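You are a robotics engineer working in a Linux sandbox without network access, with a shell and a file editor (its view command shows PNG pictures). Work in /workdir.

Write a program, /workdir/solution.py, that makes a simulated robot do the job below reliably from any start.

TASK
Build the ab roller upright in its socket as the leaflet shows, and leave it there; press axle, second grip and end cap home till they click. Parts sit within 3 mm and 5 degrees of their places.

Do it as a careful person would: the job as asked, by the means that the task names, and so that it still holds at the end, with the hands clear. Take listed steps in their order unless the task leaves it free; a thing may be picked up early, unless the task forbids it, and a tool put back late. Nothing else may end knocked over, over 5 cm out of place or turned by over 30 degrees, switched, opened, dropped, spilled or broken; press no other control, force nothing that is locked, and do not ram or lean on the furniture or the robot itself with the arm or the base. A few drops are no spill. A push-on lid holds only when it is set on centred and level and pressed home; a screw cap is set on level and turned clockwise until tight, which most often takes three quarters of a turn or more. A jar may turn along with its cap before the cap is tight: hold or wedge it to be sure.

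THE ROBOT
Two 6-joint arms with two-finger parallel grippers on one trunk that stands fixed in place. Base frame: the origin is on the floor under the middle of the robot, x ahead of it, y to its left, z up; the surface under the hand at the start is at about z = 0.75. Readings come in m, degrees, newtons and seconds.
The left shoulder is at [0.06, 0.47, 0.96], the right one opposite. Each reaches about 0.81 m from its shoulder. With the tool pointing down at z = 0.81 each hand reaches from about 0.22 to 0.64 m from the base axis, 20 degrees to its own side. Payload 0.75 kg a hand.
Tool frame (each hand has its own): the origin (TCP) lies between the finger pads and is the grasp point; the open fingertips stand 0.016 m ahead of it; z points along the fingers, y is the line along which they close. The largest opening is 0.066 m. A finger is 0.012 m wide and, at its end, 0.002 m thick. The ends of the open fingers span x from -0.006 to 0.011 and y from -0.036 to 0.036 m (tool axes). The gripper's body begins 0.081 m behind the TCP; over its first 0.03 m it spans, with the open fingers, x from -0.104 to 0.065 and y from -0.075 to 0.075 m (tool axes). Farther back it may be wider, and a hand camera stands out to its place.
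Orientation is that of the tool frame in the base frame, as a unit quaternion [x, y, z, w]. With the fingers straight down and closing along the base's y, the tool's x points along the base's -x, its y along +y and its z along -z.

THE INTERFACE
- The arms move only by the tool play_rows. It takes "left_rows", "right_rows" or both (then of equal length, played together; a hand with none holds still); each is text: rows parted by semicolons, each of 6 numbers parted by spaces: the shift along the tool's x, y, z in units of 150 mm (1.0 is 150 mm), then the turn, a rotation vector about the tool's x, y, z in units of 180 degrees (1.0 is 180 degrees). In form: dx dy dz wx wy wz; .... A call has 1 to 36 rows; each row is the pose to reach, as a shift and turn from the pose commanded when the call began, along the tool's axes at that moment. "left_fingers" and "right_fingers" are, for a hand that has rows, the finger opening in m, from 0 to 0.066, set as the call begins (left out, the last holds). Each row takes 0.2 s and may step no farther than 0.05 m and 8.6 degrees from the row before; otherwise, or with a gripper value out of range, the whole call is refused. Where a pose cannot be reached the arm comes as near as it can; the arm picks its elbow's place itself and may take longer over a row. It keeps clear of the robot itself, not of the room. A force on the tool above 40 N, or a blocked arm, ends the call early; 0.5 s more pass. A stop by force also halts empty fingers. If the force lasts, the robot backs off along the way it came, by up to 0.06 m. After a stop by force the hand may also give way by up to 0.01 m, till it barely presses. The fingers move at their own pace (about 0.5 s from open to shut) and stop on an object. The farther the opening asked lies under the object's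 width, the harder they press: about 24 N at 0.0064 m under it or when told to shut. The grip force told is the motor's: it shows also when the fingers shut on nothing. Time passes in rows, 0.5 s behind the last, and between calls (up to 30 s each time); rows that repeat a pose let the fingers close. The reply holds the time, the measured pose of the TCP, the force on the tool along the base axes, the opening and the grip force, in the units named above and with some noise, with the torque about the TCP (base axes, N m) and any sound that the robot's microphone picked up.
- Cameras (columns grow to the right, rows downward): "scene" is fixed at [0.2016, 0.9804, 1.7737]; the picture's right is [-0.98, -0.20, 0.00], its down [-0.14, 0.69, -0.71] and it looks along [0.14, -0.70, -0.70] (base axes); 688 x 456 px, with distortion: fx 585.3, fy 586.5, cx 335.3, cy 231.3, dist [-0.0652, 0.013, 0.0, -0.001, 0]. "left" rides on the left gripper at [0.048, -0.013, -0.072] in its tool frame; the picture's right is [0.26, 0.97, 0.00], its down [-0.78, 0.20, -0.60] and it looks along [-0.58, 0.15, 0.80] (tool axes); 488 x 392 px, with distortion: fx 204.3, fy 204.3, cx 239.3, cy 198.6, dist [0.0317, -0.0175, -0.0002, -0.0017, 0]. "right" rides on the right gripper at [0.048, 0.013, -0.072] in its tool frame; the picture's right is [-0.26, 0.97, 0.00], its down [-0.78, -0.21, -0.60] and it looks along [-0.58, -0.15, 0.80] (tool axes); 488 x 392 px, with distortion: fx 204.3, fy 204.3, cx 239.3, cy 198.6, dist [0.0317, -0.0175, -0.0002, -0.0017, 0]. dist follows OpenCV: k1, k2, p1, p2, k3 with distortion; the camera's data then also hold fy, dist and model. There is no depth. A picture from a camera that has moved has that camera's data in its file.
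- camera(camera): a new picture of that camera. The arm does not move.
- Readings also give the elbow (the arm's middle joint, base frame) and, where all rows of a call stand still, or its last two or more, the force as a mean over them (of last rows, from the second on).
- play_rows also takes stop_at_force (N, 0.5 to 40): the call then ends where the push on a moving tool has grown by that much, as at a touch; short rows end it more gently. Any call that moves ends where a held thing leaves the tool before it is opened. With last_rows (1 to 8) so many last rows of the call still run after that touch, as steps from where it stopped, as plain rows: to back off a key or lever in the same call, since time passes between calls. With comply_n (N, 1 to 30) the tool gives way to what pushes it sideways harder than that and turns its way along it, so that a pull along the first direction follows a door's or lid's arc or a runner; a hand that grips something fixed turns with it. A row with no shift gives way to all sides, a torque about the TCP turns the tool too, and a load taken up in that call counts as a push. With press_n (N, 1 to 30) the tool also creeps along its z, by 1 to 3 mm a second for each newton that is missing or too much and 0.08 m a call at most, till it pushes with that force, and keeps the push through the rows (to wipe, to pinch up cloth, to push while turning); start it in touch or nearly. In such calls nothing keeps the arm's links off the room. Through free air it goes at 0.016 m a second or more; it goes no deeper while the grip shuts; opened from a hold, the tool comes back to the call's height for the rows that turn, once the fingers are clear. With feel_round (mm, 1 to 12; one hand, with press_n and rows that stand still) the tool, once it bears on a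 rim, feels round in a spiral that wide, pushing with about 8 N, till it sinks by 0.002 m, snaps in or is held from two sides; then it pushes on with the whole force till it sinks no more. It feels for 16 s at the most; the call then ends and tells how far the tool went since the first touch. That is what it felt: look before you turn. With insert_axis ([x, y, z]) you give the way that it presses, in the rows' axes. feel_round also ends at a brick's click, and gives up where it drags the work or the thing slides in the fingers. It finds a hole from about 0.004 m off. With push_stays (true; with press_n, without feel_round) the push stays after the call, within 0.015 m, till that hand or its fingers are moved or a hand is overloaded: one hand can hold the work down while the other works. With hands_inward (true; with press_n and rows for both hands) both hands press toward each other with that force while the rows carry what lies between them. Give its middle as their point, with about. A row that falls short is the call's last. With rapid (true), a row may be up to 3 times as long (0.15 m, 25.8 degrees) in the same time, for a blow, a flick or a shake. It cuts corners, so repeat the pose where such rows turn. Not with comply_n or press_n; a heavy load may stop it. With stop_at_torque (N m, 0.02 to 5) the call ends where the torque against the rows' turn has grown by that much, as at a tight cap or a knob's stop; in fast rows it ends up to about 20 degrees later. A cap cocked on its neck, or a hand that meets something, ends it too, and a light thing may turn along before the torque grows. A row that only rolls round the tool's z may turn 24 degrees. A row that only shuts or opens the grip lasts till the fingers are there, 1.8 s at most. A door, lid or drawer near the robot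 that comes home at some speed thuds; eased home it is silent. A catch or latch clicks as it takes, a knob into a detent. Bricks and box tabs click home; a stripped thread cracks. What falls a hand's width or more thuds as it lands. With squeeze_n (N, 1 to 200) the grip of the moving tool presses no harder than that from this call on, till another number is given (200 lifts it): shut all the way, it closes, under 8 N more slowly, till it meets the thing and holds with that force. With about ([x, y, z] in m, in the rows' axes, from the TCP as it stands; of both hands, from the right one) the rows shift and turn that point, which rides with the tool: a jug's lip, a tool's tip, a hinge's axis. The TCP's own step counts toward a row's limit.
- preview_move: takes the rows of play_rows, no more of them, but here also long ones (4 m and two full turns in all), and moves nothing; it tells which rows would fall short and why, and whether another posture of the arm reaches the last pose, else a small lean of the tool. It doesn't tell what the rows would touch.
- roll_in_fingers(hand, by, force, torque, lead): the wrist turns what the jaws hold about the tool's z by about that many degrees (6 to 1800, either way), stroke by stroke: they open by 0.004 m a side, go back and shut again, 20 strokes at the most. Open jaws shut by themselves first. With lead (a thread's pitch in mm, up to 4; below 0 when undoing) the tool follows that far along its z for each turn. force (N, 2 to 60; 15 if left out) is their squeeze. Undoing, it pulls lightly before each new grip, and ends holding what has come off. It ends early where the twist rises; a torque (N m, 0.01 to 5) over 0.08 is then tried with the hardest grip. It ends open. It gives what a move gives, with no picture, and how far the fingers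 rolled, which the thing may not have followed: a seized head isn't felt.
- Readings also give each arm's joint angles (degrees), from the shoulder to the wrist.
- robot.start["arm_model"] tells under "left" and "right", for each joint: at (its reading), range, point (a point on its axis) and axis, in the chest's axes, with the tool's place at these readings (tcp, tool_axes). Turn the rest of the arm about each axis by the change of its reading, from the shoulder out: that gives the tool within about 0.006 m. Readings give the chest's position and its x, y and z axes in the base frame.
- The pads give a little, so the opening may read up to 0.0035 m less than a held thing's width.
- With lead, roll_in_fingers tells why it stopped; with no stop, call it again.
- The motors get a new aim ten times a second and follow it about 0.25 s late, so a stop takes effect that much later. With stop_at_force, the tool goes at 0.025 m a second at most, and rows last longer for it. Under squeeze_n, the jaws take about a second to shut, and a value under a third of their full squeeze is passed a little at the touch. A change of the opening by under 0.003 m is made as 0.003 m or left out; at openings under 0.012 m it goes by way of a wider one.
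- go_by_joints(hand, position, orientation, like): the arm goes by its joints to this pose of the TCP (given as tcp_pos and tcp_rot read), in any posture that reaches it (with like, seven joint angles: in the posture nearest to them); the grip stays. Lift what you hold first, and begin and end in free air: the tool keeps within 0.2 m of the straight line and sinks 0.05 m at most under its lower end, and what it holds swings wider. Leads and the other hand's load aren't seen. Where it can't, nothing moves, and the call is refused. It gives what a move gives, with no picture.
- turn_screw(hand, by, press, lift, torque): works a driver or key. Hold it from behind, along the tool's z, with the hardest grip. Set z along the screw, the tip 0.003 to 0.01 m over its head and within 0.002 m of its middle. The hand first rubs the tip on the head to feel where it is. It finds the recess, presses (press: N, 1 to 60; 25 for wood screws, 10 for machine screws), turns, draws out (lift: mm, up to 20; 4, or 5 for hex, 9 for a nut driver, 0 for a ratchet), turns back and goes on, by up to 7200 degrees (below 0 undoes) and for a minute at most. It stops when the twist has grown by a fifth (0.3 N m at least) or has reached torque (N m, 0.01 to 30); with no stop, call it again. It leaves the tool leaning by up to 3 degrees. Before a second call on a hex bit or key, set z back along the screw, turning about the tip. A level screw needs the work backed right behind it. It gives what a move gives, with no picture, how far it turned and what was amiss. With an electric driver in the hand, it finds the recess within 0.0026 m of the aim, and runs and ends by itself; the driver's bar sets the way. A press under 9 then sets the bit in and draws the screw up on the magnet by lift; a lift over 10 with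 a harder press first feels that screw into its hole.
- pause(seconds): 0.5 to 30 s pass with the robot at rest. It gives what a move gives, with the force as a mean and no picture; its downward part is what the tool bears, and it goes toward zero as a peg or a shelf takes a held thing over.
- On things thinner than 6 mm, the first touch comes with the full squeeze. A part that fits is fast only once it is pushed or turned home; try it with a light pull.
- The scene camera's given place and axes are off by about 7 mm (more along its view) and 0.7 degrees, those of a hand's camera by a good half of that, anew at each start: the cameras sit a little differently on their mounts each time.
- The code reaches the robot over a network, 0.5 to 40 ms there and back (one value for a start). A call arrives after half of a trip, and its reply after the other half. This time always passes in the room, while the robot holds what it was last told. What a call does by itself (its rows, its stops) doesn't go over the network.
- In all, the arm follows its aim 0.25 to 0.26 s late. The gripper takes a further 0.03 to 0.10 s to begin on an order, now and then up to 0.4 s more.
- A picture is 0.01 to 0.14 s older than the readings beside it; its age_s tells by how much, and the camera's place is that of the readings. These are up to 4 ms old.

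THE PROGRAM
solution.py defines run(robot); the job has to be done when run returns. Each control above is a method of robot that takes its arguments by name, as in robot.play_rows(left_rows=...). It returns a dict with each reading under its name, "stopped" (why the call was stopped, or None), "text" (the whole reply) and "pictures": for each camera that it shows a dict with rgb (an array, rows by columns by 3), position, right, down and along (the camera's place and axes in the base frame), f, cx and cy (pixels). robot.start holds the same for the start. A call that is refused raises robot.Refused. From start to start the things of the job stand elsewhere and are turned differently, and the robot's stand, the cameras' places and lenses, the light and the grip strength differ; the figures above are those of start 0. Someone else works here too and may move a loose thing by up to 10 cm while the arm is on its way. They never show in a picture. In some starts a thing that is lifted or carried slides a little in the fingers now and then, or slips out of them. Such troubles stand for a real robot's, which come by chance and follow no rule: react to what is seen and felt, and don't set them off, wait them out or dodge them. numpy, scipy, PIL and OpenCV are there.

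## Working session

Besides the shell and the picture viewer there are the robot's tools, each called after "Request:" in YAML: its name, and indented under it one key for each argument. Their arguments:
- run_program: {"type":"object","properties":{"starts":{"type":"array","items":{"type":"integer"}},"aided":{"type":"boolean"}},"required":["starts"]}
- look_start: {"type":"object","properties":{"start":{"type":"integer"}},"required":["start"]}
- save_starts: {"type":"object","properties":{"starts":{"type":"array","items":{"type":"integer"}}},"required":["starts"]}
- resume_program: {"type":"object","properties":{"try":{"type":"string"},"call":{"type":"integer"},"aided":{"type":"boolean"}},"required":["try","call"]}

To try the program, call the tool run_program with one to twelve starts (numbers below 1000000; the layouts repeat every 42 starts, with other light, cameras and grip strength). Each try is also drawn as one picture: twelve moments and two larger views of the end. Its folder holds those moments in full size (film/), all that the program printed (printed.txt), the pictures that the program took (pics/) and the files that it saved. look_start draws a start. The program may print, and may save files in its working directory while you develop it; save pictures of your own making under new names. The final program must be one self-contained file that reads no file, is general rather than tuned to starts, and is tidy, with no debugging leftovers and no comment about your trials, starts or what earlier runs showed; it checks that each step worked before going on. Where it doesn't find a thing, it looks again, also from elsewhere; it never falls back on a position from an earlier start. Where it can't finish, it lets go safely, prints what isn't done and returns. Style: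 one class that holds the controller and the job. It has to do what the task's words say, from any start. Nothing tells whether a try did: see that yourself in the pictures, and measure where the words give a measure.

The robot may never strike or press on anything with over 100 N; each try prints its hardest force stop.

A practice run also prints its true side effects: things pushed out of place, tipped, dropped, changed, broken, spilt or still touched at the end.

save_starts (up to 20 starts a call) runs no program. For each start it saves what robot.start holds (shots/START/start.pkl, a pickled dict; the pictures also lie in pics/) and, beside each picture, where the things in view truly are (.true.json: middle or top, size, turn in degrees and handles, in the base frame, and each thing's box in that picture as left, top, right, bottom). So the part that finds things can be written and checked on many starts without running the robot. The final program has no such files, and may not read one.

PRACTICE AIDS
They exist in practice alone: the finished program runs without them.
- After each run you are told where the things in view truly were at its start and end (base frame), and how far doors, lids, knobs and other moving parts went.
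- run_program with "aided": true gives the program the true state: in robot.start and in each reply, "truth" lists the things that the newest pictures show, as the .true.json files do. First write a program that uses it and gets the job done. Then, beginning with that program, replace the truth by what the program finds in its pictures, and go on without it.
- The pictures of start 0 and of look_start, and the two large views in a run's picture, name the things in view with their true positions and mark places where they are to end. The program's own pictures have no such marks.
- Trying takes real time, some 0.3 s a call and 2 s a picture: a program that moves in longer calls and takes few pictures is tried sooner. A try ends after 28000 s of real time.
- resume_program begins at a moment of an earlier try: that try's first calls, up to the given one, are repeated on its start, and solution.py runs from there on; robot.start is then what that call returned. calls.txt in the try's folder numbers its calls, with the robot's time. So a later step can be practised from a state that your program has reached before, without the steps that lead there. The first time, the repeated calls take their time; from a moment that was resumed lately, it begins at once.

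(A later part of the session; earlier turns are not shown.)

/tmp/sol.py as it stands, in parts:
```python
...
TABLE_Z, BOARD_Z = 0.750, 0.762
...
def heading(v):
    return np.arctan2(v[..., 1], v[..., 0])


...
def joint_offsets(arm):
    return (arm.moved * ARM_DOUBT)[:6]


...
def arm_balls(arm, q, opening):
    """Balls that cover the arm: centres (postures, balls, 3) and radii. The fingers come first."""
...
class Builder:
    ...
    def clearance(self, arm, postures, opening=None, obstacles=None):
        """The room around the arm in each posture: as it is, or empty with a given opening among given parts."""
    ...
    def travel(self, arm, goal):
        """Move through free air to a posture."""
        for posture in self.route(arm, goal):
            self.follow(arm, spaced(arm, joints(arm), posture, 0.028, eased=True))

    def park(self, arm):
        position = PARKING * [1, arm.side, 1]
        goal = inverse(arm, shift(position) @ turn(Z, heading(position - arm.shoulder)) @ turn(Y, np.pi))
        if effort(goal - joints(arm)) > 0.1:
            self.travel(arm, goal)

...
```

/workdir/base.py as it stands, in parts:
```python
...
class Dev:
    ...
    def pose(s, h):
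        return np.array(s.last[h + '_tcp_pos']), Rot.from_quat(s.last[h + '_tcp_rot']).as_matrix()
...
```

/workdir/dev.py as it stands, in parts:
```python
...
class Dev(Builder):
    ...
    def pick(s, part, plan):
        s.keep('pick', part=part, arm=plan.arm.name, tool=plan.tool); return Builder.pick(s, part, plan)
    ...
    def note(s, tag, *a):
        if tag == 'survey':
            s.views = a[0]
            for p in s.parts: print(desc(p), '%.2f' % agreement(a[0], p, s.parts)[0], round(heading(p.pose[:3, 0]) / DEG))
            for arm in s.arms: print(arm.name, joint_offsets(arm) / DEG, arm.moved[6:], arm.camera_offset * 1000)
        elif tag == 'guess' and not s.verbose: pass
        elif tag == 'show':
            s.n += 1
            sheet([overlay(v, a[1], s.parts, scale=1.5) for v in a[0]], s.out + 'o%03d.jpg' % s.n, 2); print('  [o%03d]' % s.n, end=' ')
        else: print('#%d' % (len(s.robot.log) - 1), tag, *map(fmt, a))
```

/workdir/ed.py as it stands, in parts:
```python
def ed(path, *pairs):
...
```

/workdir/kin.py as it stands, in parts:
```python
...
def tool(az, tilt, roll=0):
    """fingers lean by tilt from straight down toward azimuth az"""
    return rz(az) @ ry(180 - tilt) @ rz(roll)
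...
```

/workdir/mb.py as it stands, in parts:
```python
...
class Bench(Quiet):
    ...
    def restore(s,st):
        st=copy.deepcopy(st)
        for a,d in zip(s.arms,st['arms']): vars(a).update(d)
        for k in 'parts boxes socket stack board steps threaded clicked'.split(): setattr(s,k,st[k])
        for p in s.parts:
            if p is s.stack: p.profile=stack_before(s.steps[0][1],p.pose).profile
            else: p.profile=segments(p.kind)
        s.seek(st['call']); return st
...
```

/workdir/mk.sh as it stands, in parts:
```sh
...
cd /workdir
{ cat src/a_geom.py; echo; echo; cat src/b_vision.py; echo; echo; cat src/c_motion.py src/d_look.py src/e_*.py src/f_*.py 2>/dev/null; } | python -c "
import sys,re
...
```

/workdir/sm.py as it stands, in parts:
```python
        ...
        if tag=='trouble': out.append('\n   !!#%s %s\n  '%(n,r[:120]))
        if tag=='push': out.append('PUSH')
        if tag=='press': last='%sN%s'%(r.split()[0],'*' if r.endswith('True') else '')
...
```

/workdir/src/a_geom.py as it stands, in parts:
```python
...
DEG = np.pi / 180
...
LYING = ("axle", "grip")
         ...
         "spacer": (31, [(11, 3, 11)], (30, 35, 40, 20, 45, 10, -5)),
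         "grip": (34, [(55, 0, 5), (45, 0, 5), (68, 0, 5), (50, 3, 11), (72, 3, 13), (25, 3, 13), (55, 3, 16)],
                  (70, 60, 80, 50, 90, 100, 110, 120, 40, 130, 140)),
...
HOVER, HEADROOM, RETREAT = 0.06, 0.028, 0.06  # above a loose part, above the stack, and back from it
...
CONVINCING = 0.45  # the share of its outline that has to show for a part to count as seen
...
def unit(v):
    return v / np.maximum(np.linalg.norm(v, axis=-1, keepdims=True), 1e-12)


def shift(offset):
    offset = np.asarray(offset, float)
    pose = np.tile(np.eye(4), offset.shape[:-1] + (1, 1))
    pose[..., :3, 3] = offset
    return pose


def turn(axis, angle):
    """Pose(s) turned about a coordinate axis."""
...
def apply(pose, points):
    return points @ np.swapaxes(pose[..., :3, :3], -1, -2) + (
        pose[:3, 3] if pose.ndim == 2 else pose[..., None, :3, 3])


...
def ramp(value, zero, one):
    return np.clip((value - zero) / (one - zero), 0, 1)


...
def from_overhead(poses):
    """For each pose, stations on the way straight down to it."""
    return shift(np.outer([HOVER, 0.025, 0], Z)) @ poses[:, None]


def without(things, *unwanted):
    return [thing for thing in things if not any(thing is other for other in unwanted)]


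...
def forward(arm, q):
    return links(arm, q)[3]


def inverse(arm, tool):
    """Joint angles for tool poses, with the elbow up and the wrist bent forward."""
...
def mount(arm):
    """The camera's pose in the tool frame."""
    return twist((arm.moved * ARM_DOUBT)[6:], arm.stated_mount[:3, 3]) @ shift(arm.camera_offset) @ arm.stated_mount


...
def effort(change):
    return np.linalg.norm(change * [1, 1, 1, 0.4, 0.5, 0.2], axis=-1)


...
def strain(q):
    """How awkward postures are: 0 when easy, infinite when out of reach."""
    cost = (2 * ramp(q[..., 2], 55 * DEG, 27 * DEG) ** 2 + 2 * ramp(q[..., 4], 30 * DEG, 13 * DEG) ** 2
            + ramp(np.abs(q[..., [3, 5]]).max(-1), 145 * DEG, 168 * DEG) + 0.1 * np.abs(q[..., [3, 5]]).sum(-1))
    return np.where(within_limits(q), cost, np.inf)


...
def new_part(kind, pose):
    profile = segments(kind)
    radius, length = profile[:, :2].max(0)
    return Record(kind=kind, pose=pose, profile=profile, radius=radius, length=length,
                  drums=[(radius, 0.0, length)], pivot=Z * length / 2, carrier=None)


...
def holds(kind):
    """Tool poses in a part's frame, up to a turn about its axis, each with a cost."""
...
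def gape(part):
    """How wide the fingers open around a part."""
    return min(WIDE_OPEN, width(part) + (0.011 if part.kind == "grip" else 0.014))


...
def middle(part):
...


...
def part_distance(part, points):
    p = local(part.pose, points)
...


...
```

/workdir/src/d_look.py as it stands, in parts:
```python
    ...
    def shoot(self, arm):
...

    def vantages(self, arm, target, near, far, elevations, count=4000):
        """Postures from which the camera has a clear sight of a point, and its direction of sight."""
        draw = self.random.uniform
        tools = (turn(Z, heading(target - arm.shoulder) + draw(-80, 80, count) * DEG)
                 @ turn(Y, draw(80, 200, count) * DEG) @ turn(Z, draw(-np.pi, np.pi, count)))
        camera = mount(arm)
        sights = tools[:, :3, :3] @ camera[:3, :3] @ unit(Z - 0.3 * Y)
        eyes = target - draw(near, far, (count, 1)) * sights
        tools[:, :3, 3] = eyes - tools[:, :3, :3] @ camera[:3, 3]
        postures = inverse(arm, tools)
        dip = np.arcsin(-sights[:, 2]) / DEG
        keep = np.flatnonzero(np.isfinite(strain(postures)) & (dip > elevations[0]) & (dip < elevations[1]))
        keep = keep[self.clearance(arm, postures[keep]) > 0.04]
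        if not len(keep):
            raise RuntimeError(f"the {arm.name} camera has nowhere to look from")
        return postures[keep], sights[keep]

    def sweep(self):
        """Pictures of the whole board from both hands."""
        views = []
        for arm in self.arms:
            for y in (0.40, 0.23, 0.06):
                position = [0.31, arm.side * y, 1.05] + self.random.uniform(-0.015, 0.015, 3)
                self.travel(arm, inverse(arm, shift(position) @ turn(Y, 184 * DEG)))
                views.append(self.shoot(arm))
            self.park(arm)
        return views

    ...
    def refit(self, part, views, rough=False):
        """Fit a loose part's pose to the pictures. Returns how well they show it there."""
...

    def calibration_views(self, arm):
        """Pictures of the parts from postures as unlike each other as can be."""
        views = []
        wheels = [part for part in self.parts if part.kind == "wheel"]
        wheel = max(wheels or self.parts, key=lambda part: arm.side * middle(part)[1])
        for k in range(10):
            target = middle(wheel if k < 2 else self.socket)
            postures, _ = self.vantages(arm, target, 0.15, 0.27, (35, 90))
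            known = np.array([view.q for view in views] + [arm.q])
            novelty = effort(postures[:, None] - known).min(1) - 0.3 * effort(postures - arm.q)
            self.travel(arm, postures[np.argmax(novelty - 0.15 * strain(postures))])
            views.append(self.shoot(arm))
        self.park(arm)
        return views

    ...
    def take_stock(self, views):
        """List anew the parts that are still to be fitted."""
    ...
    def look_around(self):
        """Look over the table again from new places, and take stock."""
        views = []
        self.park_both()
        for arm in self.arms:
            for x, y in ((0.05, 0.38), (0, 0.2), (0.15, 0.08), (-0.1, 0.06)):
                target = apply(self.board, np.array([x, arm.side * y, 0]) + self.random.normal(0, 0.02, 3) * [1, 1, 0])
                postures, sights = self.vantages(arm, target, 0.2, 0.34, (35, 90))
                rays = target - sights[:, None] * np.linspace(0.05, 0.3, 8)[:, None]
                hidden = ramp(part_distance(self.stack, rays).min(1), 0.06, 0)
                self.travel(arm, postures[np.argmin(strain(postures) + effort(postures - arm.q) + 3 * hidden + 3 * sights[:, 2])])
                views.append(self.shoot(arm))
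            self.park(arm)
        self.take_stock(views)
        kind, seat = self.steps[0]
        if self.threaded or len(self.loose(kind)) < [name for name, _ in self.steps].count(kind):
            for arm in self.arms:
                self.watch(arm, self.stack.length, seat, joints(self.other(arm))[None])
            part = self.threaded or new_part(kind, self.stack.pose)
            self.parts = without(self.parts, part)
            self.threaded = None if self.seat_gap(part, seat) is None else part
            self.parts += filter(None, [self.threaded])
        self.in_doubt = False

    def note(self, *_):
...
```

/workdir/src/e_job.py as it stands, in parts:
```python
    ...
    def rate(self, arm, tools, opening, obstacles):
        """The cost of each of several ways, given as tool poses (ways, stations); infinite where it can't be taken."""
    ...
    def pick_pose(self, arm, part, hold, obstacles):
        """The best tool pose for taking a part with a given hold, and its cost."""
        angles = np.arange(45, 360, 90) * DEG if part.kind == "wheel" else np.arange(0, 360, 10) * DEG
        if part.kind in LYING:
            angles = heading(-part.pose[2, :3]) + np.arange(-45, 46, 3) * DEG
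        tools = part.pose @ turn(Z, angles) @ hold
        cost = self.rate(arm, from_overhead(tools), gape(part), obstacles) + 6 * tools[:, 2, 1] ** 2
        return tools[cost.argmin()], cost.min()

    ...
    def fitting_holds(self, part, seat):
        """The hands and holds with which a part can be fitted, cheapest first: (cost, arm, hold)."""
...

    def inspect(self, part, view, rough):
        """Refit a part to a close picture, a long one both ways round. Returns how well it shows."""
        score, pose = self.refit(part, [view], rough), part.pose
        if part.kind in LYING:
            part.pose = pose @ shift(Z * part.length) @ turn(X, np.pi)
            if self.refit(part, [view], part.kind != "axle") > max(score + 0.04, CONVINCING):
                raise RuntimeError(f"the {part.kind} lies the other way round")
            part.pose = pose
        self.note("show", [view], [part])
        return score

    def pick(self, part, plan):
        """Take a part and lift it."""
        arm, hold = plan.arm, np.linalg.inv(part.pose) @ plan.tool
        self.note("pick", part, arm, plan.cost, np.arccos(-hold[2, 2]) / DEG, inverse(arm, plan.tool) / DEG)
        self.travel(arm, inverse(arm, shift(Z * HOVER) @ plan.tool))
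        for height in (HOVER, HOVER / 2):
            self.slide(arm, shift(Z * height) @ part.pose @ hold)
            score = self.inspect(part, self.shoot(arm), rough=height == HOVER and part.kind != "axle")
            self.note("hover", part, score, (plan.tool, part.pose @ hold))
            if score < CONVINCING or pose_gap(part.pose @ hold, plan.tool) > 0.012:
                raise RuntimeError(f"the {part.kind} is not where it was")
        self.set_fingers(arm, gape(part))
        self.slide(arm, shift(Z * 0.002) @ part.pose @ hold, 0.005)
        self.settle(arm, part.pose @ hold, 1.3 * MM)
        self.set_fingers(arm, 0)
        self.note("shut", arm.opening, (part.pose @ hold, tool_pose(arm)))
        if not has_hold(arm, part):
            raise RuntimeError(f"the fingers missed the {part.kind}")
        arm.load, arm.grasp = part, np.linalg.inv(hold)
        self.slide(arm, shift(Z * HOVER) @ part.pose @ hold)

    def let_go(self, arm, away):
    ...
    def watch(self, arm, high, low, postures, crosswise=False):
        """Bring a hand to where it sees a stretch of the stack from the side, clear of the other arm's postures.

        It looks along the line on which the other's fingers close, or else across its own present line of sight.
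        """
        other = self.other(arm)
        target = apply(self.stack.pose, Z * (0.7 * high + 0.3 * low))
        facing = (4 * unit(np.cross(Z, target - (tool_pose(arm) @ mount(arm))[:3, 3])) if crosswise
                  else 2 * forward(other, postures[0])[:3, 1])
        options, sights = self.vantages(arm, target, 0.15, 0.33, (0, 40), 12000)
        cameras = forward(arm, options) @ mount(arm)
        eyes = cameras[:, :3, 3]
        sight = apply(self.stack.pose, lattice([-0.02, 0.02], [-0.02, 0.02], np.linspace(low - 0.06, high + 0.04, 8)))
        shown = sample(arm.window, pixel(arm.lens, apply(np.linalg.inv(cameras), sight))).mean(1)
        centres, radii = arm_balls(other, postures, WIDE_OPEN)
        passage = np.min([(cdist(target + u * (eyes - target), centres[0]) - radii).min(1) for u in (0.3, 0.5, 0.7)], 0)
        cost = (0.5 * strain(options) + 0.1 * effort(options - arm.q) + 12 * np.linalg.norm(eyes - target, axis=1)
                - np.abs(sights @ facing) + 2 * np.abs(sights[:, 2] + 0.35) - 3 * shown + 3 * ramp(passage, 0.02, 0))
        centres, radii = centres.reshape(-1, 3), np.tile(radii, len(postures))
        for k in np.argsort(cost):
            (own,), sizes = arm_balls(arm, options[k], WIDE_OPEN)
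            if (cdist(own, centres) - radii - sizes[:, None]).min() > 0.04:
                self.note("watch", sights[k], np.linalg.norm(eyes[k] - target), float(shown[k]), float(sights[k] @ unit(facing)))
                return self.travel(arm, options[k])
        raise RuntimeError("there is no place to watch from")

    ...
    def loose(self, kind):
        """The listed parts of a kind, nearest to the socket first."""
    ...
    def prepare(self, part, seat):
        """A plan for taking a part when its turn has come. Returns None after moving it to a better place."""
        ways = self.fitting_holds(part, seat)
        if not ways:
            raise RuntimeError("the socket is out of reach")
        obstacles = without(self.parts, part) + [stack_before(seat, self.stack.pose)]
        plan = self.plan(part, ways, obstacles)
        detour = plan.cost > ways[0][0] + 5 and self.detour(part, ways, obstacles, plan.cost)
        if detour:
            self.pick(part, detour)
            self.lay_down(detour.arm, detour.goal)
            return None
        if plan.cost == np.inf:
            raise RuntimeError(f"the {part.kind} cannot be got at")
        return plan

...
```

View /workdir/v/a.jpg

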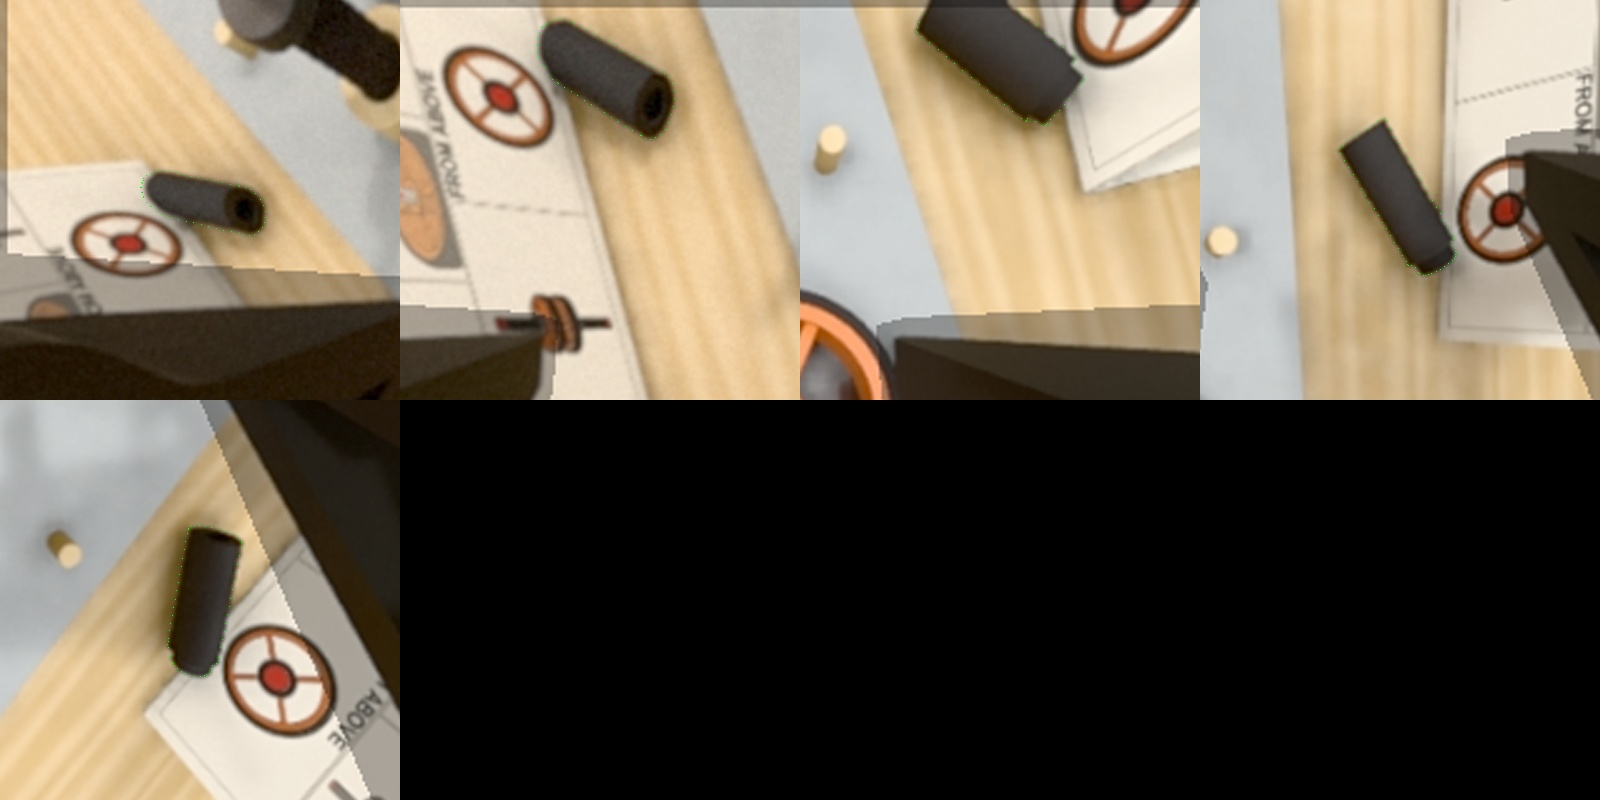

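```bash
cd /workdir && python - <<'E'
from ed import ed
ed('src/e_job.py',
('    def inspect(self','    def pick(self, part, plan)'),'',
'''            score = self.inspect(part, self.shoot(arm), rough=height == HOVER and part.kind != "axle")
''','''            view = self.shoot(arm)
            score = self.refit(part, [view], rough=height == HOVER and part.kind != "axle")
            self.note("show", [view], [part])
''',
'np.arange(-45, 46, 3) * DEG','np.arange(-60, 61, 3) * DEG',
'''        cost = self.rate(arm, from_overhead(tools), gape(part), obstacles) + 6 * tools[:, 2, 1] ** 2
''','''        lean = tools[:, 2, 1]
        tools = tools @ shift(np.outer(0.005 * lean, Y))  # the lower finger keeps close to the part, and so off the table
        cost = self.rate(arm, from_overhead(tools), gape(part), obstacles) + 6 * lean ** 2
''',
'''        arm.load, arm.grasp = part, np.linalg.inv(hold)
''','''        arm.load, arm.grasp = part, np.linalg.inv(hold)
        arm.grasp[1, 3] = 0
''',
'''        ways = self.fitting_holds(part, seat)
        if not ways:''','''        if part.kind in LYING and not part.ends_known:
            self.tell_ends(part)
        ways = self.fitting_holds(part, seat)
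        if not ways:''')
ed('src/a_geom.py','pivot=Z * length / 2, carrier=None)','pivot=Z * length / 2, carrier=None, ends_known=False)',
'(72, 3, 13), (25, 3, 13), (55, 3, 16)]','(72, 3, 13), (25, 3, 13), (55, 3, 14)]')
ed('src/d_look.py',
'''        if not len(keep):
            raise RuntimeError(f"the {arm.name} camera has nowhere to look from")
        return postures[keep], sights[keep]
''','''        if not len(keep):
            raise RuntimeError(f"the {arm.name} camera has nowhere to look from")
        return postures[keep], target - eyes[keep]

    def look_down_on(self, arm, target, near, broadside_to=np.zeros(3)):
        """A picture of a spot on the table, past the stack."""
        postures, sights = self.vantages(arm, target, near, 0.5, (25, 90), 8000)
        rays = target - sights[:, None] * np.linspace(0.2, 1, 8)[:, None]
        cost = (0.5 * strain(postures) + 0.5 * effort(postures - arm.q) + 15 * np.linalg.norm(sights, axis=1)
                + 3 * ramp(part_distance(self.stack, rays).min(1), 0.06, 0)
                + 3 * unit(sights)[:, 2] + 5 * np.abs(unit(sights) @ broadside_to))
        self.travel(arm, postures[cost.argmin()])
        return self.shoot(arm)
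''',
'and its direction of sight."""','and its line of sight from each."""',
('                postures, sights = self.vantages(arm, target, 0.2, 0.34','            self.park(arm)\n        self.take_stock(views)'),
'''                views.append(self.look_down_on(arm, target, 0.25))
''',
'''    def calibration_views(self''','''    def tell_ends(self, part):
        """Take a close look at a long part from the side, to be sure which way round it lies."""
        arm = self.arms[int(middle(part)[1] < 0)]
        views = [self.look_down_on(arm, apply(part.pose, Z * share * part.length), 0.13, part.pose[:3, 2]) for share in (0.1, 0.9)]
        self.park(arm)
        fits = []
        for part.pose in part.pose, part.pose @ shift(Z * part.length) @ turn(X, np.pi):
            fits.append((self.refit(part, views, rough=True), part.pose))
        score, part.pose = max(fits, key=lambda fit: fit[0])
        self.note("show", views, [part])
        self.note("ends", part, np.array([fit[0] for fit in fits]))
        if score < CONVINCING:
            raise RuntimeError(f"the {part.kind} is not where it was")
        part.ends_known = True

    def calibration_views(self''')
ed('src/e_job.py','''        cameras = forward(arm, options) @ mount(arm)
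        eyes = cameras[:, :3, 3]
''','''        cameras, eyes, sights = forward(arm, options) @ mount(arm), target - sights, unit(sights)
''')
ed('sm.py',"        if tag=='push'","        if tag=='ends': out.append('ends'+r[r.rindex('['):])\n        if tag=='push'")
ed('mb.py',"        for p in s.parts:\n","        for p in s.parts:\n            vars(p).setdefault('ends_known',False)\n")
E
./mk.sh dev.py t2.py; cat > g21.py <<'E'
from mb import *
b=Bench('runs/021_start21')
for st in [s for s in b.S if s['what']=='look'][:4]:
    b.restore(st); p=b.loose('grip')[0]
    for arm in b.arms:
        plan=b.plan(p,[(c,arm,h) for h,c in holds('grip')],without(b.parts,p))
        if plan.cost<99: print(arm.name,'%.1f'%plan.cost,inverse(arm,plan.tool)/DEG,np.linalg.inv(plan.tool)@p.pose[:,3]*1000,np.arcsin(plan.tool[2,1])/DEG,b.clearance(arm,inverse(arm,plan.tool),gape(p),[])*1000)
print([ (j['range']) for j in b.r.start['arm_model']['right']['joints']] if 'joints' in b.r.start['arm_model']['right'] else b.r.start['arm_model']['right'].keys())
E
python g21.py
```

```text
1606 final.py
right 8.4 [ 34.35  68.33  42.38 -14.95  21.36  99.6 ] [  73.91   -3.72    0.5  1000.  ] 47.99974076349432 [2.95]
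dict_keys(['at', 'range', 'point', 'axis', 'slides', 'tcp', 'tool_axes'])
```

```bash
cd /workdir && cat > g21.py <<'E'
from mb import *
b=Bench('runs/021_start21'); st=[s for s in b.S if s['what']=='look'][1]; b.restore(st); p=b.loose('grip')[0]
print(b.r.start['arm_model']['right']['range'], joint_offsets(b.arms[1])/DEG)
for arm in b.arms:
  rows=[]
  for hold,cost in holds('grip'):
    A=np.arange(-75,76,3); tools=p.pose@turn(Z,heading(-p.pose[2,:3])+A*DEG)@hold; tools=tools@shift(np.outer(.005*tools[:,2,1],Y)); q=inverse(arm,tools); qh=inverse(arm,shift(Z*HOVER)@tools)
    for k in np.flatnonzero((q[:,2]>27*DEG)&(q[:,1]<70*DEG)):
        (c,),r=arm_balls(arm,q[k],gape(p)); tip=(c[:,2]-r)[r<.01].min()-(middle(p)[2]-.0165); rest=(c[:,2]-r)[r>=.01].min()-TABLE_Z
        if tip>-.003: rows.append((q[k,1]/DEG,tip*1000,rest*1000,b.clearance(arm,q[k],gape(p),without(b.parts,p))[0]*1000,A[k],np.arccos(-hold[2,2])/DEG,cost,*(q[k,2:]/DEG),*(qh[k,3:]/DEG)))
  for r in sorted(rows)[:24]: print(arm.name,np.round(r,1))
E
python g21.py
```

```text
[[-175.0, 175.0], [-104.0, 70.0], [0.0, 0.0], [2.0, 178.0], [-175.0, 175.0], [-105.0, 126.0], [-175.0, 175.0]] [-0.48  0.14 -0.32  3.28 -1.58 -1.69]
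right [  65.1   -2.3   -6.3  -23.8   57.    90.     1.4   54.5   50.5    5.4 -142.9   26.9    9.3 -119.1]
right [ 65.3  -2.3  -6.3 -18.7  57.   90.    1.4  54.2  52.4   6.   34.9  29.2   9.7  58.3]
right [ 65.4  -2.7  -6.2 -32.7  57.  100.    1.5  54.2 -69.    9.1 157.9 -46.6  11.7 135.2]
right [  65.5   -1.9   -3.1  -23.9   54.    90.     1.4   51.7   24.6    9.7 -117.    16.4   14.4 -108.6]
right [ 65.6  -2.2  -5.8 -13.5  57.  100.    1.7  53.7 -60.6   6.8 147.9 -36.1  10.  123.2]
right [ 65.7  -1.9  -3.1 -18.9  54.   90.    1.4  51.5  26.7  10.1  60.6  18.   14.7  69.4]
right [  65.7   -1.9   -5.8  -13.6   57.    90.     1.6   53.2   57.4    8.  -151.3   36.6   11.4 -130.3]
right [ 65.8  -2.6  -6.7 -15.3  57.  100.    1.7  53.5 -61.8   7.3 -30.5 -38.1  10.4 -54.5]
right [ 65.8  -2.3  -3.  -30.   54.  100.    1.5  51.4 -45.   12.1 133.5 -32.6  16.  120.7]
right [ 65.9  -1.9  -5.8 -12.1  57.   90.    1.6  52.8  57.6   8.6  28.1  37.9  11.9  48.2]
right [ 66.   -1.8  -2.5 -10.2  54.  100.    1.7  51.  -35.2  10.6 122.1 -24.3  14.9 110.9]
right [ 66.1  -2.3  -4.  -30.3  54.  100.    1.5  51.  -45.9  12.6 -45.3 -33.7  16.4 -57.9]
right [  66.1   -1.4   -2.5   -9.4   54.    90.     1.6   50.4   33.7   11.7 -127.7   24.    16.1 -117.7]
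right [ 66.2  -1.8  -3.5 -15.7  54.  100.    1.7  50.7 -37.   11.  -55.8 -25.9  15.2 -67.2]
right [  66.2   -1.4   -0.5  -20.7   51.    90.     1.4   48.4   15.    14.9 -107.4   11.3   19.9 -103.5]
right [ 66.3  -2.8  -6.4 -13.3  57.  100.    1.3  52.4 -48.6   5.9 135.  -27.3   9.7 113.5]
right [66.3 -1.4 -2.6 -7.3 54.  90.   1.6 49.9 34.9 12.2 50.8 25.2 16.5 60.8]
right [ 66.4  -1.4  -0.5 -17.   51.   90.    1.4  48.1  16.5  15.2  70.7  12.5  20.2  74.9]
right [ 66.5  -1.9  -0.5 -23.9  51.  100.    1.5  48.1 -31.6  16.5 119.6 -24.6  21.  112.2]
right [  66.6   -2.5   -6.4  -12.7   57.    90.     1.2   51.3   56.7    9.8 -151.5   39.2   13.  -133.7]
right [ 66.7  -1.4   0.   -9.2  51.  100.    1.7  47.6 -24.   15.6 110.4 -18.3  20.3 104.4]
right [ 66.7  -2.4  -3.1  -7.1  54.  100.    1.3  49.5 -26.9  10.4 112.9 -18.5  14.9 104.3]
right [ 66.8  -1.9  -1.2 -24.5  51.  100.    1.5  47.7 -32.6  17.  -59.1 -25.6  21.4 -66.5]
right [ 66.9  -2.4  -4.1 -10.3  54.  100.    1.3  49.4 -29.1  10.7 -64.6 -20.3  15.1 -73.7]
```

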